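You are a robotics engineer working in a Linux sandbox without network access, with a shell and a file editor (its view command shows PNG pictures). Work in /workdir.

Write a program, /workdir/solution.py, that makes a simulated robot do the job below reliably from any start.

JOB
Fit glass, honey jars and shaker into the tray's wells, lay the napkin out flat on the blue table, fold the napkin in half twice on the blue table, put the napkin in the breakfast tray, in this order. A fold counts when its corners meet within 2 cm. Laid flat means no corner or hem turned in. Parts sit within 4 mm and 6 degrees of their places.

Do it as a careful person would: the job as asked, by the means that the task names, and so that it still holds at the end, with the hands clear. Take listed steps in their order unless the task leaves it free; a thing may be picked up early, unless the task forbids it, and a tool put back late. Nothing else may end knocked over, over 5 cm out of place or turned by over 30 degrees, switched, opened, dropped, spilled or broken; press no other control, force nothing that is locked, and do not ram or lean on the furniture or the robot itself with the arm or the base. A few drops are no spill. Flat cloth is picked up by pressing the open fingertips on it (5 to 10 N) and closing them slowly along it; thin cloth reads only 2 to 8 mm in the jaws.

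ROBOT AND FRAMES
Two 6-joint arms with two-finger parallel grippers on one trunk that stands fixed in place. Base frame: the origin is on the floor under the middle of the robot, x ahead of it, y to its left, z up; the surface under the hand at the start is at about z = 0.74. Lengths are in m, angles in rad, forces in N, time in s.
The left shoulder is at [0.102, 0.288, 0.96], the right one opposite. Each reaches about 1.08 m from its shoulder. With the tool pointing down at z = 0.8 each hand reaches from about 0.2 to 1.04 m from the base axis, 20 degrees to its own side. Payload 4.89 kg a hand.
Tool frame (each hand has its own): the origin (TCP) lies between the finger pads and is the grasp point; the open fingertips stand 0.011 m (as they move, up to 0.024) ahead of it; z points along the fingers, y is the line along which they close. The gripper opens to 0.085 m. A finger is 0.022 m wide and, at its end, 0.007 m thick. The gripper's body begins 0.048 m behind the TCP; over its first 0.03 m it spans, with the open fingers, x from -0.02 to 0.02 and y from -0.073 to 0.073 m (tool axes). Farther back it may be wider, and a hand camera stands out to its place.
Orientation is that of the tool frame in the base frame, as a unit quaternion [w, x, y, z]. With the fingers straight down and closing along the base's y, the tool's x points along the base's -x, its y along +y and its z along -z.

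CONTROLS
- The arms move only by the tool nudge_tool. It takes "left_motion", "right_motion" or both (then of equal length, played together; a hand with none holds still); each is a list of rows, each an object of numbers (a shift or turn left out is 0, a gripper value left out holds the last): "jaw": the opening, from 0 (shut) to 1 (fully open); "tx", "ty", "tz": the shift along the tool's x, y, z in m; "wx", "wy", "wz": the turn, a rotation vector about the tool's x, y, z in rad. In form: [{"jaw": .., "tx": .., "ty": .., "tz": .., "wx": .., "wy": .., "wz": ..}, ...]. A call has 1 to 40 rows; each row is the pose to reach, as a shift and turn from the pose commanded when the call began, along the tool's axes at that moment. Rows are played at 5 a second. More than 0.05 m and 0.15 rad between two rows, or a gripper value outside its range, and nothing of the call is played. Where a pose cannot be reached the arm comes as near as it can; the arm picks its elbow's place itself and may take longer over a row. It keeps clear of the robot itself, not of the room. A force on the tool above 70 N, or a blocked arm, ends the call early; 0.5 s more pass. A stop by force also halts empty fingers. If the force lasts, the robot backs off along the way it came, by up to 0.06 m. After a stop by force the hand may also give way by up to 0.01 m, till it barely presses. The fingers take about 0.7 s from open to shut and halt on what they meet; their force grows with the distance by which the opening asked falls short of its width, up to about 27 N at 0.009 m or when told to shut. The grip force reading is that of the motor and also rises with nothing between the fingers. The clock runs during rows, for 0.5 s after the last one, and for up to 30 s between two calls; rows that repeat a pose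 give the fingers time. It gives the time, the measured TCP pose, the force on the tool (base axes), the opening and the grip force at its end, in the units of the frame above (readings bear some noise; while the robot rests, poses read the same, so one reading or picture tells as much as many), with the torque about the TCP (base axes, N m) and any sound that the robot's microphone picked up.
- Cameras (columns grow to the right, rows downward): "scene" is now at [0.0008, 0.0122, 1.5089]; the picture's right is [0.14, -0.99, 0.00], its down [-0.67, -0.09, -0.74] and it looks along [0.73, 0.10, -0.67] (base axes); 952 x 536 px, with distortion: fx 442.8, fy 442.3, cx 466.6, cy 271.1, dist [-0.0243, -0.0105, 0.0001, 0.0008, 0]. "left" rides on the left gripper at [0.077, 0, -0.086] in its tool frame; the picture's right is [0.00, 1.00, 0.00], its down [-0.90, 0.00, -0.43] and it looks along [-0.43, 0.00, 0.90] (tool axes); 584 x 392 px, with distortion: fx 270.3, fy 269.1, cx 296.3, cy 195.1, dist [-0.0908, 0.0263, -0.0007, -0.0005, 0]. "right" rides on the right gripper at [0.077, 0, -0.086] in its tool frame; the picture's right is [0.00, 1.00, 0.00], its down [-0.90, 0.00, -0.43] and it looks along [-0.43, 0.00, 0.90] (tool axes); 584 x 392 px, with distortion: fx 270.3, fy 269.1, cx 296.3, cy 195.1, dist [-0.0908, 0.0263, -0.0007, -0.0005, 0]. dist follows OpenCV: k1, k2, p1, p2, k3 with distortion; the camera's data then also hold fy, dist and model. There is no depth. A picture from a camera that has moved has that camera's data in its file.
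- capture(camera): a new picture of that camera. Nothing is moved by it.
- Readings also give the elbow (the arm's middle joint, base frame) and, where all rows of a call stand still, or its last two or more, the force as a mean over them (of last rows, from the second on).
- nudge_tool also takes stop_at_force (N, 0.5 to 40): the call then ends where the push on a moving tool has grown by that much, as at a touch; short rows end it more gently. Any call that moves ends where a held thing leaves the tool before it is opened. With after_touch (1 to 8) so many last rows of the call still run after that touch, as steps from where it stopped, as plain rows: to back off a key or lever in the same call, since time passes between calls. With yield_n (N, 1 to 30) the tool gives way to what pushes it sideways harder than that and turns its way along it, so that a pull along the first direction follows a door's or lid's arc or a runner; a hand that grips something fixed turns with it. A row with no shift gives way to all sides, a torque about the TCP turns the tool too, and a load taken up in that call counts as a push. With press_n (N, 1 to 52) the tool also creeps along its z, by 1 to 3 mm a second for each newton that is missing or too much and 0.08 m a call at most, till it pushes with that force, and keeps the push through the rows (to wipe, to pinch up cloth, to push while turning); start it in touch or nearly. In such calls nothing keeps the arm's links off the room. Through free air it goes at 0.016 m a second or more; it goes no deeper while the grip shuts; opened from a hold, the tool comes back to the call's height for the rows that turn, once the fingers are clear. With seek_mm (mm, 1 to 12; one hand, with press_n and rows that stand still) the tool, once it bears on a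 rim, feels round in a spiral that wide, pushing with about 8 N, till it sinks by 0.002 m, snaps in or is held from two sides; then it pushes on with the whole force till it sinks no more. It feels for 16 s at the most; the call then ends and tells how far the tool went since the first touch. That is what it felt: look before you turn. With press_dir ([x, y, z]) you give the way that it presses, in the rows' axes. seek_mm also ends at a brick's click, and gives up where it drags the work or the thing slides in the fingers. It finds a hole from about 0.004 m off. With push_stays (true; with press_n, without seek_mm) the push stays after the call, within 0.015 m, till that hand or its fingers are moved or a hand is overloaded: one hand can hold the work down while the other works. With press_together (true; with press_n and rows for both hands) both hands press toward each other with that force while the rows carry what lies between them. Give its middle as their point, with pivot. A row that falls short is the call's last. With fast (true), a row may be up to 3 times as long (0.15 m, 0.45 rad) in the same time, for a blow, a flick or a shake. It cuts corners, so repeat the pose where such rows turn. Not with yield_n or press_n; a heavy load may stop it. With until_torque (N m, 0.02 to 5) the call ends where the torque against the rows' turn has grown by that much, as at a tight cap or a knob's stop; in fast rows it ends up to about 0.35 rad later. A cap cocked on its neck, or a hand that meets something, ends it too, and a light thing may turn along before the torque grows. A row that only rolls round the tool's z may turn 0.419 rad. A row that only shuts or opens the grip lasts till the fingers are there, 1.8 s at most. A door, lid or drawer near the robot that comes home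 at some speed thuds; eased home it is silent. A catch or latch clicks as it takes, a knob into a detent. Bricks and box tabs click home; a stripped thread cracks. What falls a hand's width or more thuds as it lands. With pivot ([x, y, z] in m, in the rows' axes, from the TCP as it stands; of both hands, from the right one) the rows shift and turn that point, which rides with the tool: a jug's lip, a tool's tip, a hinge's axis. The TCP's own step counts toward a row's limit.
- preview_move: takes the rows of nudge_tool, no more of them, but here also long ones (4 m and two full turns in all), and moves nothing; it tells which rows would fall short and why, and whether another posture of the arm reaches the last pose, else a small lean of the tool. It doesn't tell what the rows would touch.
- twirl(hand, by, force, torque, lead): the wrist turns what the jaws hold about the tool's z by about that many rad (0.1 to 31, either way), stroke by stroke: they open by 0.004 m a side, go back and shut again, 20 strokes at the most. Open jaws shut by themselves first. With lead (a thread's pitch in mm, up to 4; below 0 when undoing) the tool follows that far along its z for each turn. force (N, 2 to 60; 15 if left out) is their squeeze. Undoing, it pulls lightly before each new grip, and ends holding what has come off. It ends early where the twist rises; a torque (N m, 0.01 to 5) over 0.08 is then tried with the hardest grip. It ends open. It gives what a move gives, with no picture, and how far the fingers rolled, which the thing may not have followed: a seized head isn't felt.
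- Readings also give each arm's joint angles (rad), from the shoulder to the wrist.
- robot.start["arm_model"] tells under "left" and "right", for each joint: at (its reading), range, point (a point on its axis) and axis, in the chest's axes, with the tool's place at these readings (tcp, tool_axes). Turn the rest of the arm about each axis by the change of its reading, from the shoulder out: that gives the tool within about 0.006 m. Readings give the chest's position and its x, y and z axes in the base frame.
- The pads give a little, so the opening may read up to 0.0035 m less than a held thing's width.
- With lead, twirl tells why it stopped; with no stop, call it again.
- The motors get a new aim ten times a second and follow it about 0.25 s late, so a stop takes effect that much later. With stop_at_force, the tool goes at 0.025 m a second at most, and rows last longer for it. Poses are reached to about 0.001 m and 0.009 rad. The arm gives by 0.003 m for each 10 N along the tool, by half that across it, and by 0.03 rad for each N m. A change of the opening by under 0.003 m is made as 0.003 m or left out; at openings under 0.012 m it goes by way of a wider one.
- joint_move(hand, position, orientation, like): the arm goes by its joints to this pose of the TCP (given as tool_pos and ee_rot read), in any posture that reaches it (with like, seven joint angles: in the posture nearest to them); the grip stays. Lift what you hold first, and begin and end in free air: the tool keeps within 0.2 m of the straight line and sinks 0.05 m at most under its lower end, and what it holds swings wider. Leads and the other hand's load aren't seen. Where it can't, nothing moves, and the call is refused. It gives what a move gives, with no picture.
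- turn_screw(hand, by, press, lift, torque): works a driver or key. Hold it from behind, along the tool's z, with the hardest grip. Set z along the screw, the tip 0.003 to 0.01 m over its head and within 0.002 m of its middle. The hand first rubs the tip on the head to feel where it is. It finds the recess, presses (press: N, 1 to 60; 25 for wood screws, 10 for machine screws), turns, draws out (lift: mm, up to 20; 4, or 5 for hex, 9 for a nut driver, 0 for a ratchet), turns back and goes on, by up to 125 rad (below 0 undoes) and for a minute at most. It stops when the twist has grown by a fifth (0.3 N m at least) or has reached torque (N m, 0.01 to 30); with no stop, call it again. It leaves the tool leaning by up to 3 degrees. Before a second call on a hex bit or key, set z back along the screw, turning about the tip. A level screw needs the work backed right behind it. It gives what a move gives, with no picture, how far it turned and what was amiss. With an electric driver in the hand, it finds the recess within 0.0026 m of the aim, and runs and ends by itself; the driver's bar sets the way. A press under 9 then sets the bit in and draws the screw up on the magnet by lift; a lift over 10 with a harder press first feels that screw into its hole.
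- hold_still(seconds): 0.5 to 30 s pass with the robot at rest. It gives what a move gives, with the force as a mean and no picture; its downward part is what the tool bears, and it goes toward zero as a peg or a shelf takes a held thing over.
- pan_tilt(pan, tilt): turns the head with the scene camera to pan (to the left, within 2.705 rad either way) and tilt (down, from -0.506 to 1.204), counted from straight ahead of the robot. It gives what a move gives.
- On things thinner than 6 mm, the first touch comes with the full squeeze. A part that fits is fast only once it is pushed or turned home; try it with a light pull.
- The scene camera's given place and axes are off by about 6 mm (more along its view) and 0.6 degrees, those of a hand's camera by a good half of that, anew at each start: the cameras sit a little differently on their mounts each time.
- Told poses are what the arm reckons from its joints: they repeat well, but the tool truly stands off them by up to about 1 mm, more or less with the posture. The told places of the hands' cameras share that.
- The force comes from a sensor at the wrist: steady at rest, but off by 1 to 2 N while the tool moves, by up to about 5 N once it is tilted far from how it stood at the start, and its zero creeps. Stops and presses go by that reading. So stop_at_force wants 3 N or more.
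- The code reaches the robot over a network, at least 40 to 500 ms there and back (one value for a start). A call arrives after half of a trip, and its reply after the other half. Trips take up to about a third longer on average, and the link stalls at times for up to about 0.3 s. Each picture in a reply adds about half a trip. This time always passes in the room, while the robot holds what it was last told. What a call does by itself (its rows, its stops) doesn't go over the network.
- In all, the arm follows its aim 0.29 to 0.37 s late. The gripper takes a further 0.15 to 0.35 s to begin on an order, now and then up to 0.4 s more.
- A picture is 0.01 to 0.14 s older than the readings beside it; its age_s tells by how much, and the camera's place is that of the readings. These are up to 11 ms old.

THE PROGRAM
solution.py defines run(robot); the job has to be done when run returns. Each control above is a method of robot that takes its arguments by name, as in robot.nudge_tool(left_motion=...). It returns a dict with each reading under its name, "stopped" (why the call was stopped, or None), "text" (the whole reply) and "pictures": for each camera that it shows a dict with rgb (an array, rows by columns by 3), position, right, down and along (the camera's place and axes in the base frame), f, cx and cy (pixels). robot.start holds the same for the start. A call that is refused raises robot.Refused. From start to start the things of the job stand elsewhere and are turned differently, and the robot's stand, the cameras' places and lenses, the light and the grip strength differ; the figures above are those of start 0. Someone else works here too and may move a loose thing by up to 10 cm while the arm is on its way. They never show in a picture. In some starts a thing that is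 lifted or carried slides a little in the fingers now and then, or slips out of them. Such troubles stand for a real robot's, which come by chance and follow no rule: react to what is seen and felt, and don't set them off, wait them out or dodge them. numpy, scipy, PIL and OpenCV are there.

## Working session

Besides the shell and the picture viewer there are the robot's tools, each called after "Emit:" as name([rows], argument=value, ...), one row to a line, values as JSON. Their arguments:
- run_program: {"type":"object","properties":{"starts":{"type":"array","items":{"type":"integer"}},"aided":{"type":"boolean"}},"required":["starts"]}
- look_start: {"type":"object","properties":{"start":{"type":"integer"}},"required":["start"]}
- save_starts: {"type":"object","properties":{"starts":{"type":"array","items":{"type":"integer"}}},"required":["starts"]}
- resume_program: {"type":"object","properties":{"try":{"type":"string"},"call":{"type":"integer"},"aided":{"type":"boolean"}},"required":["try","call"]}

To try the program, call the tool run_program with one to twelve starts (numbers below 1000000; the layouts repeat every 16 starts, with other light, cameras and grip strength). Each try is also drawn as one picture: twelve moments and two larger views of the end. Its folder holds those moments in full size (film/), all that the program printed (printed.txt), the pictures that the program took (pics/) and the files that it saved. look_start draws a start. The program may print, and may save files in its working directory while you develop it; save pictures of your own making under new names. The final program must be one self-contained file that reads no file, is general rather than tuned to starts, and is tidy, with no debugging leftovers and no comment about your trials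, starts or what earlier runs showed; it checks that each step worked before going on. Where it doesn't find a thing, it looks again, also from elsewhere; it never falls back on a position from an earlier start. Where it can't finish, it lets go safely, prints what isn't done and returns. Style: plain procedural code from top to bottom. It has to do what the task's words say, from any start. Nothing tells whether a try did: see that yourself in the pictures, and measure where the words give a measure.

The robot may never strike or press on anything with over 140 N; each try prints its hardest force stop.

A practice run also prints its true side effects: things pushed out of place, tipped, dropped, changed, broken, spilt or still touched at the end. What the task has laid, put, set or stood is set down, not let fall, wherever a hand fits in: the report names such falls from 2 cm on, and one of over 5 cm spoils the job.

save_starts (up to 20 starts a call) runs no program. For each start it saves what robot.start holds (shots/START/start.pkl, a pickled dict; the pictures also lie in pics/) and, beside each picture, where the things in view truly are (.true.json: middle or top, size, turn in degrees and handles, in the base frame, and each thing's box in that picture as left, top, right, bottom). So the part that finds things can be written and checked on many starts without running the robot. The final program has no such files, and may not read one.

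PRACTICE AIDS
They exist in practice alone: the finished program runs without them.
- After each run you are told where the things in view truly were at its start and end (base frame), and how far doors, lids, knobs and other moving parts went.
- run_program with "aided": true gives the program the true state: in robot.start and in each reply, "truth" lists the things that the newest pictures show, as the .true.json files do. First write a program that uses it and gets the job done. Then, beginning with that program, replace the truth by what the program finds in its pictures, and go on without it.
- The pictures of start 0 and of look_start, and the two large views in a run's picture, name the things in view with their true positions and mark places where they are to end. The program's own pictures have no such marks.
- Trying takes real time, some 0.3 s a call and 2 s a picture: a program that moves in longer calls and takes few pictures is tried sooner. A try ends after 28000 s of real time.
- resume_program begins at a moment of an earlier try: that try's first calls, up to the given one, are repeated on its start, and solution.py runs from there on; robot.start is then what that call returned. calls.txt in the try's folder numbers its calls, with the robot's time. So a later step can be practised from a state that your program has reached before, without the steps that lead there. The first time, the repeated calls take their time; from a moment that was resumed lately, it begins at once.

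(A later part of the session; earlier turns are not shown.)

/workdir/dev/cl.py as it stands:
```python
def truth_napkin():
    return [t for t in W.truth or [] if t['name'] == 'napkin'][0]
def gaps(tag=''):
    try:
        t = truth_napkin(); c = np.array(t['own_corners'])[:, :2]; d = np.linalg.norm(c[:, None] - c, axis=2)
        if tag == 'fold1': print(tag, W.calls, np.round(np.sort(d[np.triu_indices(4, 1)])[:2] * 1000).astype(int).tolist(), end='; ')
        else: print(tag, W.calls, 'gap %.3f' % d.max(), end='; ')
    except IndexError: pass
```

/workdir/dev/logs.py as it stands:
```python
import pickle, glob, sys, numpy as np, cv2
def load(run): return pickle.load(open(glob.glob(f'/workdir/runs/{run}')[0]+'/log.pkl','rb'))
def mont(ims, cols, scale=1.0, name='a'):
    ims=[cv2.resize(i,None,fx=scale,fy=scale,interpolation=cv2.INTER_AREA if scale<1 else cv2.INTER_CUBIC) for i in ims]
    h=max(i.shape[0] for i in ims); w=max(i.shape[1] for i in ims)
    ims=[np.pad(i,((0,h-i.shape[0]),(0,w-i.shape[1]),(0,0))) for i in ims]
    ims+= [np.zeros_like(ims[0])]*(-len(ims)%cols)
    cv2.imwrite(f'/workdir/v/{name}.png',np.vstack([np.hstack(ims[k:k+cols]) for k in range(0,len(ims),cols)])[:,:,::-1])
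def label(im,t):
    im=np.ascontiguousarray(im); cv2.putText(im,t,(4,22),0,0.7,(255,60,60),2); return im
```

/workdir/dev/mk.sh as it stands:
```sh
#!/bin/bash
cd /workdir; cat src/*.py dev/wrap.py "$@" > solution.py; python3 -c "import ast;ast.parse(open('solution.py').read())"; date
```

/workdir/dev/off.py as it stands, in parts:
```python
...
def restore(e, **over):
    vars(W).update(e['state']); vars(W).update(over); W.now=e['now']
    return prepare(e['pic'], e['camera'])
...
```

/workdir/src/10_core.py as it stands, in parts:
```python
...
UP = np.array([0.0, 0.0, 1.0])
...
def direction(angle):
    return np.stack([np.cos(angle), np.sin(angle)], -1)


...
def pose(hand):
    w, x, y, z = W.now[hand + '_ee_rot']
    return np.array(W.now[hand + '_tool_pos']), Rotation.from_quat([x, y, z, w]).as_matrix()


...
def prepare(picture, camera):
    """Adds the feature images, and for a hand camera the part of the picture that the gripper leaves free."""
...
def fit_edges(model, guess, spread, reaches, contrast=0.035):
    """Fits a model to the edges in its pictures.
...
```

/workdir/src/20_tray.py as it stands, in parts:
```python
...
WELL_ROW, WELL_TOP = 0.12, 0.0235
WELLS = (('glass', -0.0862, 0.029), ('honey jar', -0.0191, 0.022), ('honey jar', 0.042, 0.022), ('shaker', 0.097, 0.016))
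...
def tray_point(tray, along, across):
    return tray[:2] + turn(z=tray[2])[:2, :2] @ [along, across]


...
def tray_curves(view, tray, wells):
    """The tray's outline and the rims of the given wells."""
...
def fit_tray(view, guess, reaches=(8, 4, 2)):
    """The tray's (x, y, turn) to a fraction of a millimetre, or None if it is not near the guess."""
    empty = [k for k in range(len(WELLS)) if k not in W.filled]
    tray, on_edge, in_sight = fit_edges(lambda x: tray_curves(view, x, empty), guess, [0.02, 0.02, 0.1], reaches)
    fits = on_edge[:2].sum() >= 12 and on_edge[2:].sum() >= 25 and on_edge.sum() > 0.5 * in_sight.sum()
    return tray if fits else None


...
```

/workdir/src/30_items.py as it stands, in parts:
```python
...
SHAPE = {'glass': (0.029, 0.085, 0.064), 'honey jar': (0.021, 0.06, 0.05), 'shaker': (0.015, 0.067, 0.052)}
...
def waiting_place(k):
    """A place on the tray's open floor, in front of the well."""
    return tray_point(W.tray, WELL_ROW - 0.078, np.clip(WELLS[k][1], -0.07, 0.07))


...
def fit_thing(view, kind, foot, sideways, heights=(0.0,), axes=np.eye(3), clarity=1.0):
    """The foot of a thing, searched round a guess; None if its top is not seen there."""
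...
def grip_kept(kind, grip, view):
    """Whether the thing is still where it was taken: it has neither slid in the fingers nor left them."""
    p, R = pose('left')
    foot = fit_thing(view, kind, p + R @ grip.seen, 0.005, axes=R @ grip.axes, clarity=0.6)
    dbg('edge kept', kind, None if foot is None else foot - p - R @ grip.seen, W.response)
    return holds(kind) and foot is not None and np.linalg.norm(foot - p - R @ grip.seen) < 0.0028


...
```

View /workdir/runs/065_start160012/film.png

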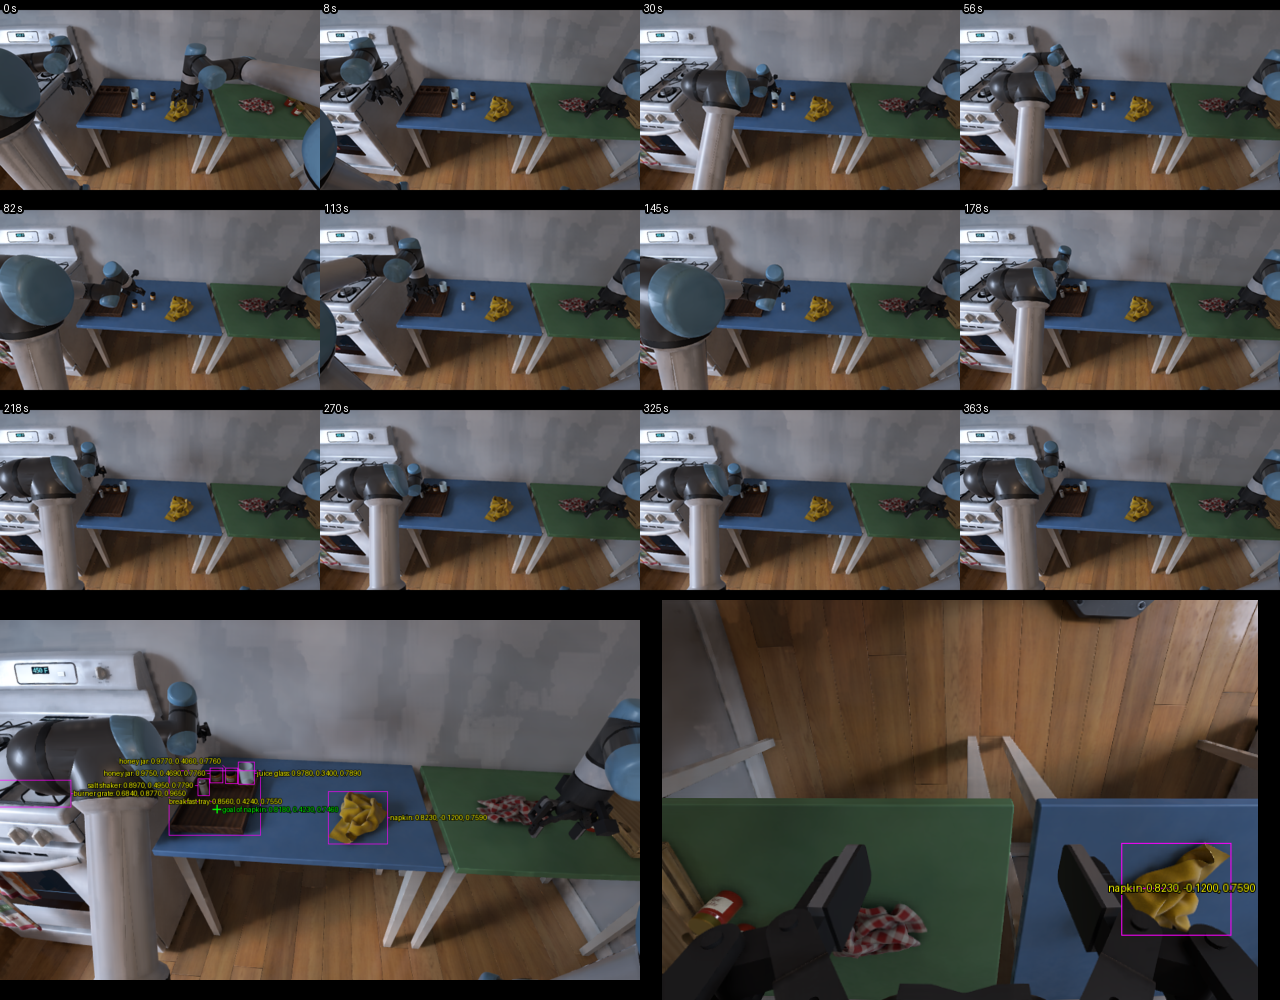

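```bash
cd /workdir; cut -c1-130 runs/065_start160012/calls.txt | head -30; ls runs/065_start160012/pics | head -30
```

```text
1 1.7 s nudge_tool
2 1.7 s capture
3 1.9 s capture
4 3.6 s capture
5 3.8 s capture
6 7.9 s nudge_tool
7 8.0 s capture
8 8.2 s capture
9 8.3 s capture
10 10.6 s nudge_tool
11 10.6 s capture
12 10.7 s capture
13 15.8 s nudge_tool
14 15.8 s capture
15 17.7 s nudge_tool
16 17.8 s capture
17 20.7 s nudge_tool
18 20.7 s capture
19 23.4 s nudge_tool
20 24.5 s nudge_tool
21 24.5 s capture
22 25.5 s nudge_tool
23 27.7 s nudge_tool
24 27.8 s capture
25 30.3 s nudge_tool
26 30.3 s capture
27 31.7 s nudge_tool
28 31.7 s capture
29 34.0 s nudge_tool
30 34.0 s capture
000_left.json
000_left.png
000_right.json
000_right.png
000_scene.json
000_scene.png
002_left.json
002_left.png
003_left.json
003_left.png
004_right.json
004_right.png
005_right.json
005_right.png
008_scene.json
008_scene.png
009_scene.json
009_scene.png
010_scene.json
010_scene.png
012_left.json
012_left.png
013_scene.json
013_scene.png
016_left.json
016_left.png
018_left.json
018_left.png
020_left.json
020_left.png
```

```bash
cd /workdir; sed -n '130,292p' runs/065_start160012/calls.txt | awk '{printf "%s:%s:%s  ", $1,$2,substr($4,1,3)}'; echo; ls runs/065_start160012/pics/*.png | xargs -n1 basename | tr '\n' ' '; cat runs/065_start160012/pics/$(ls runs/065_start160012/pics | grep json | tail -3 | head -1)
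```

```text
130:169.4:nud  131:171.2:nud  132:175.2:nud  133:176.4:nud  134:177.5:nud  135:177.5:cap  136:180.0:nud  137:180.1:cap  138:182.2:nud  139:182.2:cap  140:185.3:nud  141:185.4:cap  142:187.9:nud  143:187.9:cap  144:190.2:nud  145:190.3:cap  146:192.6:nud  147:193.7:nud  148:193.7:cap  149:194.7:nud  150:197.0:nud  151:197.0:cap  152:198.9:nud  153:199.0:cap  154:201.5:nud  155:201.6:cap  156:203.4:nud  157:204.7:nud  158:205.7:nud  159:205.8:cap  160:208.2:nud  161:208.3:cap  162:210.2:nud  163:210.2:cap  164:213.4:nud  165:213.4:cap  166:215.8:nud  167:215.9:cap  168:218.4:nud  169:220.1:nud  170:220.1:cap  171:221.1:nud  172:223.3:nud  173:223.4:cap  174:225.5:nud  175:225.6:cap  176:228.1:nud  177:228.1:cap  178:230.0:nud  179:231.2:nud  180:232.3:nud  181:232.3:cap  182:234.8:nud  183:234.8:cap  184:236.9:nud  185:236.9:cap  186:239.2:nud  187:239.3:cap  188:241.9:nud  189:243.0:nud  190:243.0:cap  191:244.1:nud  192:246.4:nud  193:246.5:cap  194:248.0:nud  195:248.0:cap  196:250.6:nud  197:250.6:cap  198:252.5:nud  199:253.8:nud  200:254.8:nud  201:254.9:cap  202:257.4:nud  203:257.4:cap  204:259.3:nud  205:259.3:cap  206:262.3:nud  207:262.3:cap  208:265.9:nud  209:266.9:nud  210:267.0:cap  211:267.9:nud  212:270.3:nud  213:270.3:cap  214:271.6:nud  215:271.7:cap  216:274.2:nud  217:274.2:cap  218:276.2:nud  219:277.8:nud  220:278.9:nud  221:278.9:cap  222:281.4:nud  223:281.5:cap  224:283.4:nud  225:283.4:cap  226:286.4:nud  227:286.4:cap  228:289.0:nud  229:289.0:cap  230:291.4:nud  231:291.5:cap  232:294.0:nud  233:295.1:nud  234:295.1:cap  235:296.1:nud  236:298.4:nud  237:298.4:cap  238:300.4:nud  239:300.4:cap  240:303.0:nud  241:303.0:cap  242:305.0:nud  243:306.2:nud  244:307.3:nud  245:307.3:cap  246:309.8:nud  247:309.9:cap  248:311.7:nud  249:311.8:cap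  250:315.1:nud  251:315.1:cap  252:317.6:nud  253:317.6:cap  254:320.2:nud  255:321.9:nud  256:321.9:cap  257:322.9:nud  258:325.2:nud  259:325.2:cap  260:327.2:nud  261:327.2:cap  262:329.8:nud  263:329.8:cap  264:331.8:nud  265:333.0:nud  266:334.1:nud  267:334.1:cap  268:336.6:nud  269:336.7:cap  270:338.6:nud  271:338.6:cap  272:340.8:nud  273:340.9:cap  274:343.3:nud  275:344.9:nud  276:345.0:cap  277:345.9:nud  278:348.2:nud  279:348.3:cap  280:350.4:nud  281:350.5:cap  282:353.0:nud  283:353.0:cap  284:354.9:nud  285:356.6:nud  286:357.7:nud  287:357.7:cap  288:360.2:nud  289:360.2:cap  290:362.0:nud  291:362.1:cap  292:363.4:nud  
000_left.png 000_right.png 000_scene.png 002_left.png 003_left.png 004_right.png 005_right.png 008_scene.png 009_scene.png 010_scene.png 012_left.png 013_scene.png 016_left.png 018_left.png 020_left.png 024_left.png 027_left.png 030_left.png 032_left.png 034_left.png 039_scene.png 041_left.png 043_left.png 046_left.png 048_left.png 051_left.png 055_left.png 058_left.png 061_left.png 063_left.png 068_left.png 075_left.png 078_left.png 081_left.png 085_left.png 087_left.png 089_left.png 092_left.png 096_left.png 101_left.png 103_left.png 110_left.png 113_left.png 116_left.png 118_left.png 120_left.png 124_left.png 128_left.png 131_left.png 134_left.png 137_left.png 140_left.png 142_left.png 144_left.png 149_left.png 158_scene.png 160_left.png 162_left.png 164_left.png 167_left.png 169_left.png 172_left.png 175_left.png 178_left.png 180_left.png 184_scene.png 186_left.png 188_left.png 190_left.png 192_left.png 196_left.png 199_left.png 201_left.png 203_left.png 208_scene.png 210_left.png 212_left.png 214_left.png 217_left.png 221_left.png 223_left.png 225_left.png 229_scene.png 231_left.png 233_left.png 235_left.png 238_left.png 242_left.png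 244_left.png 246_left.png 250_scene.png 252_left.png 254_left.png 256_left.png 258_left.png 260_left.png 264_left.png 267_left.png 269_left.png 271_left.png 275_scene.png 277_left.png 279_left.png 281_left.png 283_left.png 286_left.png 290_left.png 292_left.png 294_left.png 298_scene.png 300_left.png 302_left.png 304_left.png 307_left.png 310_left.png 312_left.png 315_left.png 319_scene.png 321_left.png 323_left.png {"position": [0.0026, 0.0053, 1.511], "right": [0.0587, -0.9983, 0.0], "down": [-0.655, -0.0386, -0.7547], "along": [0.7534, 0.0443, -0.6561], "f": 443.6, "cx": 466.6, "cy": 271.1, "fy": 443.1, "dist": [-0.0243, -0.0105, 0.0001, 0.0008, 0], "model": "radial", "age_s": 0.032}
```

```bash
cd /workdir; python3 - <<'E'
from PIL import Image, ImageDraw
import json
d='runs/065_start160012/pics/'
ns=[131,134,137,140,142,144,149,160,162,164,167,169,172,175,178,180]
W=Image.new('RGB',(584*3,392*4))
for i,n in enumerate([137,140,142,144,149,162,169,172,175,178,180,188]):
    im=Image.open(d+f'{n:03d}_left.png').convert('RGB'); ImageDraw.Draw(im).text((5,5),str(n)+' '+str(json.load(open(d+f'{n:03d}_left.json'))['position']),fill='yellow')
    W.paste(im,(584*(i%3),392*(i//3)))
W.save('v/f160012.png')
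E
```

```text
(no output)
```

View /workdir/v/f160012.png

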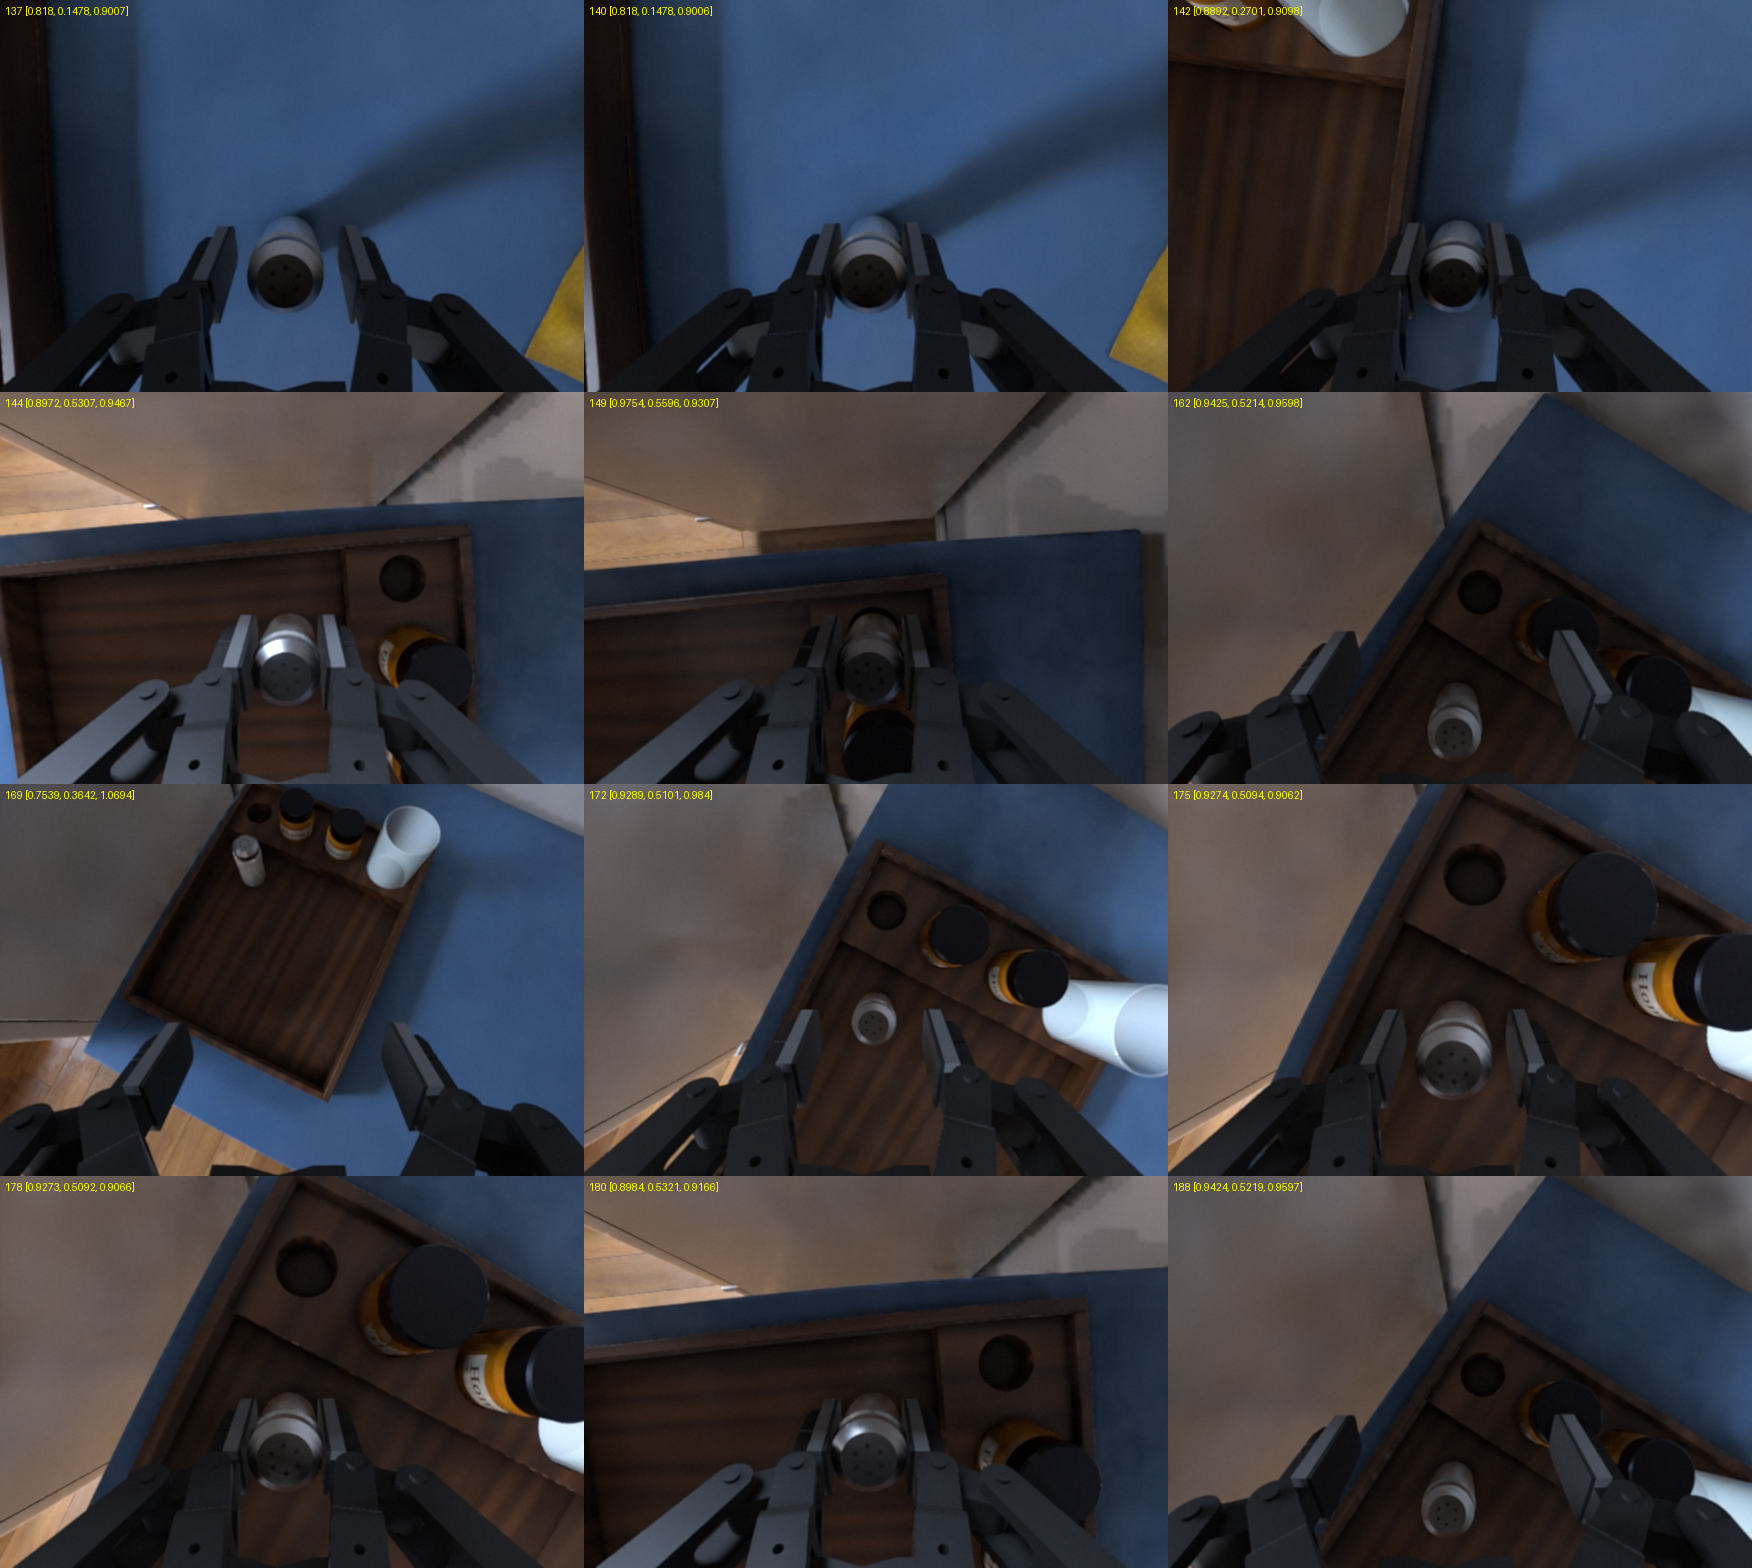

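```bash
cd /workdir; cp -r src src_bak_065; cat > dev/items_only.py <<'E'
def set_napkin():
    print('items only')
def measure_front_edge():
    pass
E
dev/mk.sh dev/cl.py dev/items_only.py; cat dev/off.py; cat dev/ev.py
```

```text
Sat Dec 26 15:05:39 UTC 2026
import glob, sys, time
sys.path.insert(0,'/workdir/dev')
from logs import *
for f in sorted(glob.glob('/workdir/src/[1-8]*.py')): exec(open(f).read())
def restore(e, **over):
    vars(W).update(e['state']); vars(W).update(over); W.now=e['now']
    return prepare(e['pic'], e['camera'])
NAMES={'juice glass': 'glass', 'honey jar': 'honey jar', 'salt shaker': 'shaker'}
def items_of(e): return [(NAMES[t['name']], np.array(t['centre'][:2]), t['foot_top_z'][0], t['tilt']) for t in e['truth'] if t['name'] in NAMES]
def topview(v, low, high, cell=0.001, z=0.0, ticks=0.02):
    cells=grid(low,high,cell); px=project(v,above(cells,z))
    im=np.stack([sample(v.rgb[...,k]*(0.4+0.6*v.free),px) for k in range(3)],-1)
    im=np.ascontiguousarray(np.clip(im*230/np.percentile(im,99.5),0,255).astype(np.uint8)[::-1,::-1])
    to=lambda p:(int(round((high[1]-p[1])/cell)),int(round((high[0]-p[0])/cell)))
    if ticks:
        for x in np.arange(np.ceil(low[0]/ticks)*ticks,high[0],ticks): cv2.putText(im,'%.2f'%x,(0,to((x,0))[1]+3),0,0.35,(255,255,255),1); cv2.line(im,(30,to((x,0))[1]),(40,to((x,0))[1]),(255,255,255))
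        for y in np.arange(np.ceil(low[1]/ticks/2)*ticks*2,high[1],2*ticks): cv2.putText(im,'%.2f'%y,(to((0,y))[0]-12,10),0,0.35,(255,255,255),1); cv2.line(im,(to((0,y))[0],12),(to((0,y))[0],20),(255,255,255))
    return im,to
def napkin_of(e): return [t for t in e['truth'] if t['name']=='napkin'][0]
def dbg(*a): print(*a)
import sys,glob,re
for d in sorted(sum((glob.glob(f'/workdir/runs/{a}*') for a in sys.argv[1:]),[])):
    L=open(d+'/dev.txt').read().split('\n'); ev=[]
    for i,l in enumerate(L):
        n=re.match(r'\[(\d+)\]',l); n=n.group(1) if n else ''
        if l.startswith('edge table'): break
        if 'left the tool' in l: ev.append(f'{n}:OUT({l.split()[3][:8]})')
        if 'seek_mm' in l: ev.append(f'{n}:seek')
        if 'TILT' in l and any(float(x)>10 for x in re.findall(r'TILT ([\d.]+)',l)): ev.append(f'{n}:TILT')
        if l.startswith('edge kept'):
            m=re.search(r'kept (\w+).*?(None|\[.*\])',l); v=None if m.group(2)=='None' else sum(x*x for x in eval(m.group(2)))**.5
            if v is None or v>0.0028: ev.append(f"{m.group(1)[:2]}:{'None' if v is None else round(v*1000,1)}")
        if ' PIC ' in l and 'find_tray<fit_into' in l and ' scene ' in l: ev.append(f'{n}:again')
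    print(d.split('/')[-1],' '.join(ev[:24]))
```

Emit:
run_program(starts=[160012], aided=true)

```text
start 160012: the program ran to its end; ended at 157 s after 128 calls; force stops 0; side effects: none; picture: runs/066_start160012/film.png
truly, at the start (base frame, m): breakfast tray middle [0.855, 0.424, 0.755], turned -179.0 degrees; juice glass middle [0.898, 0.229, 0.783], turned -100.0 degrees; honey jar middle [0.807, 0.215, 0.77], turned -91.0 degrees; honey jar middle [0.904, 0.089, 0.77], turned -142.0 degrees; salt shaker middle [0.784, 0.147, 0.773], turned -65.0 degrees; napkin middle [0.823, -0.12, 0.759], its own corners [[0.855, -0.084, 0.74], [0.915, -0.179, 0.743], [0.846, -0.227, 0.741], [0.706, -0.003, 0.742]], 25% lying open; blue table top [0.89, 0.1, 0.74], turned 0.0 degrees; breakfast tray top [0.817, 0.423, 0.746], turned -179.0 degrees; burner grate middle [0.684, 0.877, 0.965], turned 0.0 degrees
truly, at the end (base frame, m): breakfast tray middle [0.855, 0.424, 0.755], turned -179.0 degrees; juice glass middle [0.977, 0.338, 0.789], turned -93.0 degrees; honey jar middle [0.975, 0.405, 0.776], turned -108.0 degrees; honey jar middle [0.974, 0.467, 0.776], turned -68.0 degrees; salt shaker middle [0.973, 0.524, 0.779], turned 25.0 degrees; napkin middle [0.823, -0.12, 0.759], its own corners [[0.855, -0.084, 0.74], [0.915, -0.179, 0.743], [0.846, -0.227, 0.741], [0.706, -0.003, 0.742]], 25% lying open; blue table top [0.89, 0.1, 0.74], turned 0.0 degrees; breakfast tray top [0.817, 0.423, 0.746], turned -179.0 degrees; burner cap middle [0.918, 0.878, 0.954], turned 0.0 degrees; burner grate middle [0.917, 0.877, 0.965], turned 0.0 degrees
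truly, parts that move: back right burner knob turns from 0 (shut) to 180 (open) degrees: 0 at the start, 0 to 0 on the way, 0 at the end
items 127; items only
The job is done.
```

```bash
cd /workdir; cat dev/logs.py; grep -n "edge kept" runs/066_start160012/dev.txt; cat > dev/replay160.py <<'E'
exec(open('/workdir/dev/off.py').read())
import json, pickle
from PIL import Image
L=pickle.load(open('/workdir/runs/066_start160012/log.pkl','rb'))
st=L[-1]['state']
vars(W).update(st); W.filled=[0,1,2]
d='/workdir/runs/065_start160012/pics/'
def load(n, w=0.029):
    j=json.load(open(d+f'{n:03d}_left.json')); j['rgb']=np.array(Image.open(d+f'{n:03d}_left.png').convert('RGB'))
    A=np.array([j['right'],j['down'],j['along']]).T
    e=L[-1]; A0=np.array([e['pic'][k] for k in('right','down','along')]).T; W.now=dict(e['now']); p0,R0=pose('left')
    R=A@A0.T@R0; p=np.array(j['position'])-R@R0.T@(np.array(e['pic']['position'])-p0)
    x,y,z,ww=Rotation.from_matrix(R).as_quat()
    W.now.update(left_tool_pos=p,left_ee_rot=[ww,x,y,z],left_width=w)
    return prepare(j,'left')
if __name__=='__main__':
  for g,rest in ((140,(142,144,149)),(178,(180,)),(199,(201,203)),(221,(223,225)),(242,(244,246)),(267,(269,271)),(290,(292,294)),(310,(312,315))):
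    v=load(g); p,R=pose('left')
    foot=fit_thing(v,'shaker',p-0.052*UP,0.006,clarity=0.0); print(g,'foot',foot-p,W.response)
    grip=SimpleNamespace(foot=R.T @ (foot - p) * [1, 0, 1], axes=R.T, seen=R.T @ (foot - p))
    for n in rest:
        v=load(n); print('  ',n,pose('left')[0].round(3),grip_kept('shaker',grip,v))
        tray,on,sight=fit_edges(lambda x: tray_curves(v,x,[3]),W.tray,[0.02,0.02,0.1],(8,4,2)); print('     tray',tray.round(4),on,sight, fit_tray(v,W.tray) is not None)
E
python3 dev/replay160.py
```

```text
import pickle, glob, sys, numpy as np, cv2
def load(run): return pickle.load(open(glob.glob(f'/workdir/runs/{run}')[0]+'/log.pkl','rb'))
def mont(ims, cols, scale=1.0, name='a'):
    ims=[cv2.resize(i,None,fx=scale,fy=scale,interpolation=cv2.INTER_AREA if scale<1 else cv2.INTER_CUBIC) for i in ims]
    h=max(i.shape[0] for i in ims); w=max(i.shape[1] for i in ims)
    ims=[np.pad(i,((0,h-i.shape[0]),(0,w-i.shape[1]),(0,0))) for i in ims]
    ims+= [np.zeros_like(ims[0])]*(-len(ims)%cols)
    cv2.imwrite(f'/workdir/v/{name}.png',np.vstack([np.hstack(ims[k:k+cols]) for k in range(0,len(ims),cols)])[:,:,::-1])
def label(im,t):
    im=np.ascontiguousarray(im); cv2.putText(im,t,(4,22),0,0.7,(255,60,60),2); return im
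29:edge kept glass [0.0005, 0.0002, -0.0] 0.08810000121593475
32:edge kept glass [0.0002, 0.0006, -0.0] 0.10159999877214432
37:edge kept glass [-0.0002, 0.0001, -0.0] 0.1006999984383583
54:edge kept honey jar [-0.0003, 0.0014, 0.0] 0.08320000022649765
57:edge kept honey jar [-0.0004, -0.0006, -0.0] 0.11420000344514847
62:edge kept honey jar [0.0001, -0.0011, -0.0] 0.10660000145435333
81:edge kept honey jar [-0.0002, 0.0002, 0.0] 0.18539999425411224
84:edge kept honey jar [-0.0007, 0.0006, -0.0] 0.2029999941587448
89:edge kept honey jar [-0.0007, 0.0001, 0.0] 0.1664000004529953
106:edge kept shaker [-0.001, 0.0001, -0.0] 0.14920000731945038
128:edge kept shaker [0.0003, -0.0003, -0.0] 0.30059999227523804
131:edge kept shaker [-0.0001, 0.0007, 0.0] 0.163100004196167
136:edge kept shaker [-0.0002, 0.0002, 0.0] 0.3163999915122986
140 foot [ 0.0004  0.0004 -0.052 ] 0.31951323
edge kept shaker [-7.43078972e-04 -4.56378834e-04 -3.18868877e-08] 0.14638555
   142 [0.853 0.263 0.801] True
     tray [0.8544 0.4238 0.0162] [ 0  0  0 14  0] [ 0  0  0 14  0] False
edge kept shaker [ 2.45732146e-04 -1.36933339e-03 -5.45670507e-06] 0.12231413
   144 [0.895 0.495 0.838] True
     tray [0.8558 0.4234 0.0191] [14  5 32  0 40] [14  6 32  0 40] True
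edge kept shaker [ 2.26794456e-04 -1.46726008e-03  3.61611271e-07] 0.31284258
   149 [0.974 0.523 0.822] True
     tray [0.8553 0.4238 0.0157] [ 5  0 26  0 17] [ 5  0 26  0 36] False
178 foot [-0.00072   0.000208 -0.052   ] 0.36361277
edge kept shaker [ 7.23916909e-05  9.60383326e-05 -2.85944468e-07] 0.27449563
   180 [0.896 0.495 0.808] True
     tray [0.856  0.4231 0.0184] [ 7  0 29  0 38] [12  0 29  0 40] False
199 foot [ 0.000208 -0.0004   -0.052   ] 0.39071125
edge kept shaker [-3.92089042e-04  1.04796669e-03  1.00607304e-07] 0.40645012
   201 [0.894 0.496 0.799] True
     tray [0.8555 0.4232 0.0202] [19  0 16  0 36] [19  0 16  0 40] True
edge kept shaker [-1.08443666e-03  3.12913898e-04 -8.12577283e-06] 0.28339896
   203 [0.896 0.495 0.808] True
     tray [0.8559 0.4232 0.018 ] [ 9  0 29  0 39] [12  0 29  0 40] False
221 foot [-8.00e-05  5.92e-04 -5.20e-02] 0.34590217
edge kept shaker [ 1.20043484e-04 -3.27984086e-04 -3.80797332e-08] 0.38771376
   223 [0.895 0.495 0.798] True
     tray [0.8554 0.4231 0.02  ] [20  0 16  0 40] [20  0 16  0 40] True
edge kept shaker [ 5.61001192e-05 -4.58339283e-05  1.66279785e-07] 0.26997796
   225 [0.896 0.494 0.809] True
     tray [0.8559 0.423  0.0182] [10  0 29  0 38] [12  0 29  0 40] False
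242 foot [ 0.0004  -0.00072 -0.052  ] 0.3160913
edge kept shaker [-3.91871610e-04  1.40003590e-03  3.61867075e-07] 0.34530076
   244 [0.894 0.496 0.798] True
     tray [0.8554 0.4231 0.0204] [20  0 16  0 40] [20  0 16  0 40] True
edge kept shaker [-1.38589537e-03  4.39175801e-04  9.09039218e-06] 0.23579293
   246 [0.896 0.495 0.808] True
     tray [0.8559 0.4233 0.0183] [10  0 29  0 38] [12  0 29  0 40] False
267 foot [-0.000272 -0.000272 -0.052   ] 0.3617303
edge kept shaker [-1.99954750e-04  6.00015003e-04  3.07600917e-07] 0.4273142
   269 [0.895 0.496 0.798] True
     tray [0.8557 0.4234 0.0204] [20  0 16  0 38] [21  0 16  0 40] True
edge kept shaker [-7.59981537e-04  4.00425559e-04  2.72685766e-06] 0.23719381
   271 [0.896 0.494 0.808] True
     tray [0.8562 0.4231 0.0181] [10  0 29  0 40] [12  0 29  0 40] False
290 foot [-0.00088  -0.000272 -0.052   ] 0.31871015
edge kept shaker [-1.36011359e-04  2.79994480e-04  3.81433333e-08] 0.366546
   292 [0.895 0.495 0.798] True
     tray [0.8555 0.4231 0.0202] [19  0 16  0 37] [19  0 16  0 40] True
edge kept shaker [-2.78115050e-04  3.21736156e-04  1.36557180e-06] 0.24025446
   294 [0.896 0.495 0.807] True
     tray [0.8558 0.4232 0.0184] [11  0 28  0 40] [12  0 29  0 40] False
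310 foot [-0.000176  0.000272 -0.052   ] 0.35553733
edge kept shaker [2.48000086e-04 2.47999907e-04 5.88889823e-08] 0.36704144
   312 [0.894 0.495 0.799] True
     tray [0.8556 0.4231 0.02  ] [20  0 16  0 39] [20  0 16  0 40] True
edge kept shaker [-2.47340437e-04  7.42274085e-05 -1.00001266e-06] 0.2662112
   315 [0.896 0.494 0.809] True
     tray [0.856  0.4229 0.0181] [ 7  0 29  0 39] [12  0 29  0 40] False
```

```bash
cd /workdir; sed -n '105,142p' runs/065_start160012/calls.txt | awk '{printf "%s:%s:%s  ", $1,$2,substr($4,1,3)}'; echo; sed -n '100,150p' runs/066_start160012/dev.txt | cut -c1-220; ls runs/066_start160012/pics | grep png | tail -22 | tr '\n' ' '
```

```text
105:136.8:cap  106:139.6:nud  107:140.9:nud  108:142.0:nud  109:142.0:cap  110:144.8:nud  111:144.8:cap  112:146.9:nud  113:148.6:nud  114:148.6:cap  115:149.8:nud  116:152.1:nud  117:152.1:cap  118:154.3:nud  119:154.3:cap  120:156.7:nud  121:156.7:cap  122:159.8:nud  123:159.9:cap  124:161.6:nud  125:162.5:nud  126:163.4:nud  127:163.4:cap  128:164.7:nud  129:168.2:nud  130:169.4:nud  131:171.2:nud  132:175.2:nud  133:176.4:nud  134:177.5:nud  135:177.5:cap  136:180.0:nud  137:180.1:cap  138:182.2:nud  139:182.2:cap  140:185.3:nud  141:185.4:cap  142:187.9:nud  
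[91] nudge 1 grasp_thing t 115.4 {'stop_at_force': 6} l [0.7824, 0.1472, 0.7923] w 0.0484 
[92] PIC 37 left grasp_thing<fit_into_well<do_the_job break [0.855, 0.424] z 0.74; juice [0.977, 0.338] z 0.746; honey [0.975, 0.405] z 0.746; honey [0.974, 0.467] z 0.746; salt  [0.784, 0.147] z 0.74; napkin open 0.25 t
[93] nudge 1 set_jaws t 117.0  l [0.7824, 0.1472, 0.7924] w 0.03 
[94] PIC 38 left grasp_thing<fit_into_well<do_the_job break [0.855, 0.424] z 0.74; juice [0.977, 0.338] z 0.746; honey [0.975, 0.405] z 0.746; honey [0.974, 0.467] z 0.746; salt  [0.784, 0.147] z 0.74; napkin open 0.25 t
[95] nudge 8 carry_to_tray t 119.4  l [0.8527, 0.2625, 0.8014] w 0.0296 
[96] PIC 39 left carry_to_tray<fit_into_well<do_the_job break [0.855, 0.424] z 0.74; juice [0.977, 0.338] z 0.746; honey [0.975, 0.405] z 0.746; honey [0.974, 0.467] z 0.746; salt  [0.85, 0.262] z 0.74; napkin open 0.25 
edge kept shaker [-0.001, 0.0001, -0.0] 0.14920000731945038
[97] nudge 12 carry_to_tray t 120.8  l [0.8596, 0.3042, 0.8383] w 0.0 stopped in row 4 (left hand): the held thing left the tool; the commanded pose is now the measured one
[98] PIC 40 left carry_to_tray<fit_into_well<do_the_job break [0.855, 0.424] z 0.74; juice [0.977, 0.338] z 0.746; honey [0.975, 0.405] z 0.746; honey [0.974, 0.467] z 0.746; salt  [0.854, 0.256] z 0.74; napkin open 0.25
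[99] nudge 1 set_jaws t 122.8  l [0.8595, 0.3042, 0.8381] w 0.0348 
[100] nudge 1 let_go t 123.8  l [0.8592, 0.3046, 0.8796] w 0.0348 
[101] PIC 41 scene find_tray<fit_into_well<do_the_job break [0.855, 0.424] z 0.74; juice [0.977, 0.338] z 0.746; honey [0.975, 0.405] z 0.746; honey [0.974, 0.467] z 0.746; salt  [0.854, 0.256] z 0.74; napkin open 0.25 t
[102] nudge 4 find_tray t 126.3  l [0.8029, 0.4117, 0.966] w 0.0853 
[103] PIC 42 left find_tray<fit_into_well<do_the_job break [0.855, 0.424] z 0.74; juice [0.977, 0.338] z 0.746; honey [0.975, 0.405] z 0.746; honey [0.974, 0.467] z 0.746; salt  [0.854, 0.256] z 0.74; napkin open 0.25 to
[104] nudge 5 fit_into_well t 129.1  l [0.93, 0.5136, 0.8467] w 0.0853 
[105] PIC 43 left fit_into_well<do_the_job break [0.855, 0.424] z 0.74; juice [0.977, 0.338] z 0.746; honey [0.975, 0.405] z 0.746; honey [0.974, 0.467] z 0.746; salt  [0.854, 0.256] z 0.74; napkin open 0.25 top 0.797 co
[106] nudge 11 survey t 132.1  l [0.811, 0.0815, 0.9522] w 0.0853 
[107] PIC 44 left survey<fit_into_well<do_the_job break [0.855, 0.424] z 0.74; juice [0.977, 0.338] z 0.746; honey [0.975, 0.405] z 0.746; honey [0.974, 0.467] z 0.746; salt  [0.854, 0.256] z 0.74; napkin open 0.25 top 0
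[108] nudge 5 fit_into_well t 134.7  l [0.8524, 0.2579, 0.9301] w 0.0853 
[109] nudge 2 grasp_thing t 136.3  l [0.8528, 0.2577, 0.8748] w 0.048 
[110] PIC 45 left grasp_thing<fit_into_well<do_the_job break [0.855, 0.424] z 0.74; juice [0.977, 0.338] z 0.746; honey [0.975, 0.405] z 0.746; honey [0.974, 0.467] z 0.746; salt  [0.854, 0.256] z 0.74; napkin open 0.25 
[111] nudge 2 grasp_thing t 137.6  l [0.8526, 0.2555, 0.8319] w 0.048 
[112] nudge 1 grasp_thing t 139.8 {'stop_at_force': 6} l [0.8526, 0.2561, 0.7924] w 0.048 
[113] PIC 46 left grasp_thing<fit_into_well<do_the_job break [0.855, 0.424] z 0.74; juice [0.977, 0.338] z 0.746; honey [0.975, 0.405] z 0.746; honey [0.974, 0.467] z 0.746; salt  [0.854, 0.256] z 0.74; napkin open 0.25 
[114] nudge 1 set_jaws t 141.8  l [0.8525, 0.2561, 0.7921] w 0.0296 
[115] PIC 47 left grasp_thing<fit_into_well<do_the_job break [0.855, 0.424] z 0.74; juice [0.977, 0.338] z 0.746; honey [0.975, 0.405] z 0.746; honey [0.974, 0.467] z 0.746; salt  [0.854, 0.256] z 0.74; napkin open 0.25 
[116] nudge 3 carry_to_tray t 143.2  l [0.8527, 0.2638, 0.8005] w 0.0296 
[117] PIC 48 left carry_to_tray<fit_into_well<do_the_job break [0.855, 0.424] z 0.74; juice [0.977, 0.338] z 0.746; honey [0.975, 0.405] z 0.746; honey [0.974, 0.467] z 0.746; salt  [0.854, 0.264] z 0.748; napkin open 0.
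edge kept shaker [0.0003, -0.0003, -0.0] 0.30059999227523804
[118] nudge 12 carry_to_tray t 146.4  l [0.8946, 0.495, 0.8385] w 0.0296 
[119] PIC 49 left carry_to_tray<fit_into_well<do_the_job break [0.855, 0.424] z 0.74; juice [0.977, 0.338] z 0.746; honey [0.975, 0.405] z 0.746; honey [0.974, 0.467] z 0.746; salt  [0.895, 0.496] z 0.786; napkin open 0.
edge kept shaker [-0.0001, 0.0007, 0.0] 0.163100004196167
[120] nudge 5 cross_to t 148.2  l [0.9737, 0.5227, 0.8282] w 0.0296 
[121] nudge 1 bring_foot t 149.0  l [0.9732, 0.524, 0.8211] w 0.0296 
[122] nudge 1 bring_foot t 149.9  l [0.9734, 0.5227, 0.8221] w 0.0296 
[123] PIC 50 left insert_thing<fit_into_well<do_the_job break [0.855, 0.424] z 0.74; juice [0.977, 0.338] z 0.746; honey [0.975, 0.405] z 0.746; honey [0.974, 0.467] z 0.746; salt  [0.974, 0.523] z 0.77; napkin open 0.25
edge kept shaker [-0.0002, 0.0002, 0.0] 0.3163999915122986
[124] nudge 11 lower_foot t 152.7 {'stop_at_force': 5} l [0.9731, 0.523, 0.7983] w 0.0296 stopped in row 11 (left hand): the force on the tool changed by as much as was asked; the commanded pose now l
[125] nudge 1 set_jaws t 154.6  l [0.9731, 0.523, 0.7983] w 0.0348 
[126] nudge 2 let_go t 155.6  l [0.9732, 0.5229, 0.8802] w 0.0348 
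[127] PIC 51 left fit_into_well<do_the_job break [0.855, 0.424] z 0.74; juice [0.977, 0.338] z 0.746; honey [0.975, 0.405] z 0.746; honey [0.974, 0.467] z 0.746; salt  [0.973, 0.524] z 0.746; napkin open 0.25 top 0.797 c
[128] nudge 2 let_go_safely t 156.8  l [0.972, 0.5232, 0.9396] w 0.0348 r [0.4795, -0.4996, 1.0396] w 0.0853  SHORT left  row 2 (row 2: joint 3 at its end (1 is at the shoulder); short by 0.02 m and 0.0 rad)
085_left.png 087_left.png 090_left.png 094_left.png 099_left.png 101_left.png 105_left.png 108_left.png 111_left.png 113_left.png 115_left.png 119_scene.png 121_left.png 123_left.png 126_left.png 129_left.png 133_left.png 135_left.png 137_left.png 139_left.png 144_left.png 148_left.png 
```

```bash
cd /workdir; nproc; cat > dev/trayrule.py <<'E'
exec(open('/workdir/dev/off.py').read())
import pickle, os
from multiprocessing import Pool
def dbg(*a): pass
def job(d):
    out=[]
    try: L=pickle.load(open(d+'/log.pkl','rb'))
    except Exception: return out
    rng=np.random.default_rng(1)
    for i,e in enumerate(L):
        if not e['tag'].startswith('carry_to_tray') or not e['truth']: continue
        if i+1<len(L) and L[i+1]['tag'].startswith('carry_to_tray'): continue
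        v=restore(e); t=[t for t in e['truth'] if t['name']=='breakfast tray']
        if not t: continue
        k=len(W.filled)
        if np.linalg.norm(pose('left')[0][:2]-waiting_place(k))>0.02: continue
        empty=list(range(k,4)); 
        def f(g): return fit_edges(lambda x: tray_curves(v,x,empty),g,[0.02,0.02,0.1],(8,4,2))
        tray,on,sight=f(W.tray)
        c=np.array(t[0]['centre'][:2])
        rec=dict(d=d,i=i,k=k,z=pose('left')[0][2]-W.table_z-SHAPE[WELLS[k][0]][2],on=on,sight=sight,err=np.linalg.norm(tray[:2]-c),moved=np.linalg.norm(W.tray[:2]-c),false=[])
        for _ in range(12):
            a=rng.uniform(0,2*np.pi) if rng.random()<0.4 else W.tray[2]+rng.integers(4)*np.pi/2+rng.normal()*0.03
            g=tray+np.r_[rng.uniform(0.005,0.1)*direction(a),rng.normal()*0.02*(rng.random()<0.5)]
            t2,o2,s2=f(g)
            rec['false'].append((np.linalg.norm(tray_point(t2,WELL_ROW,WELLS[k][1])-tray_point(tray,WELL_ROW,WELLS[k][1])),o2,s2))
        out.append(rec)
    return out
ds=sorted(d for p in ('03','04','05','064','066') for d in glob.glob(f'/workdir/runs/{p}*') if os.path.exists(d+'/log.pkl'))
with Pool(os.cpu_count()) as P: R=sum(P.map(job,ds),[])
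pickle.dump(R,open('/workdir/dev/trayrule.pkl','wb')); print(len(ds),len(R))
E
OMP_NUM_THREADS=1 timeout 570 python3 dev/trayrule.py
```

```text
2
76 220
```

```bash
cd /workdir; python3 - <<'E'
import pickle,numpy as np
R=pickle.load(open('dev/trayrule.pkl','rb'))
old=lambda on,s: on[:2].sum()>=12 and on[2:].sum()>=25 and on.sum()>0.5*s.sum()
def new(n):
    return lambda on,s: (on[:2].sum()>=12 or on[4:].max()>=n) and on[2:].sum()>=25 and on.sum()>0.5*s.sum()
def new2(on,s): return on[:2].sum()+on[4:].sum()>=30 and on[2:4].sum()>=12 and on.sum()>0.6*s.sum()
def new3(on,s): return on[:2].sum()+on[4:].sum()>=30 and on[2:4].sum()>=12 and on.sum()>0.7*s.sum()
for name,r in (('old',old),('30',new(30)),('25',new(25)),('n2',new2),('n3',new3)):
    F=[f for x in R for f in x['false']]
    print(name,'accept',sum(r(x['on'],x['sight']) for x in R),len(R),'false acc',[round(f[0]*1000) for f in F if f[0]>0.0015 and r(f[1],f[2])],'of',sum(f[0]>0.0015 for f in F),'good acc',sum(f[0]<=0.0015 and r(f[1],f[2]) for f in F),sum(f[0]<=0.0015 for f in F))
for x in R:
    if x['z']<0.03 or not old(x['on'],x['sight']) or x['on'][:2].sum()<15 or x['on'].sum()<0.8*x['sight'].sum(): print(x['d'][-14:],x['i'],x['k'],round(x['z'],3),x['on'],x['sight'],round(x['err']*1000,1),round(x['moved']*1000,1))
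E
```

```text
old accept 220 220 false acc [61, 61, 61, 6, 10, 3, 7, 7, 61, 61, 61, 8, 6, 8, 8, 61, 61, 61] of 2500 good acc 136 140
30 accept 220 220 false acc [61, 61, 61, 6, 10, 3, 7, 7, 61, 61, 61, 4, 8, 6, 8, 8, 61, 61, 61] of 2500 good acc 140 140
25 accept 220 220 false acc [61, 61, 61, 6, 10, 3, 7, 7, 61, 61, 61, 4, 8, 6, 8, 8, 61, 61, 61] of 2500 good acc 140 140
n2 accept 219 220 false acc [85] of 2500 good acc 130 140
n3 accept 218 220 false acc [] of 2500 good acc 130 140
uns/035_start1 43 1 0.015 [22  0  0 21 38 25  0] [28  0  0 22 40 25  0] 0.9 1.2
uns/035_start1 58 2 0.016 [20  0  6  8 39 40] [21  0  6  8 40 40] 1.2 1.0
ns/035_start14 29 1 0.017 [21  0  0 23 38 23  0] [28  0  0 24 40 23  0] 2.0 1.3
ns/035_start15 39 3 0.046 [13  0 32  0 39] [13 14 32  0 40] 0.9 1.6
ns/036_start11 40 3 0.045 [12  0 32  0 39] [12  3 32  0 40] 1.2 1.0
uns/037_start1 41 2 0.015 [19  0  6  0 38 39] [21  0  6  8 40 40] 1.7 1.1
uns/038_start9 33 1 0.016 [21  0  0 22 39 25  0] [27  0  0 23 40 25  0] 0.8 0.7
ns/041_start17 43 3 0.047 [13  0 32  0 40] [13 14 32  0 40] 1.4 2.4
ns/051_start25 33 1 0.016 [21  0  0 22 38 23  0] [27  0  0 22 40 23  0] 0.8 1.4
ns/051_start30 46 2 0.016 [20  0 19  0 39 37] [20  0 27  0 40 40] 1.0 0.5
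ns/051_start30 54 3 0.046 [12  0 17  0 40] [12 16 32  0 40] 2.1 1.0
ns/051_start33 45 3 0.047 [31  0 12  0 37] [32  0 12 21 40] 0.8 0.2
ns/064_start52 39 3 0.046 [12  0 31  0 40] [12 16 32  0 40] 1.2 0.9
ns/064_start53 43 3 0.047 [12  0 29  0 39] [12 15 32  0 40] 1.2 0.5
ns/064_start54 33 1 0.016 [23  0  0 22 39 25  0] [28  0  0 23 40 26  0] 0.7 1.5
ns/064_start58 44 3 0.047 [12  0 32  0 40] [13 14 32  0 40] 1.7 2.9
```

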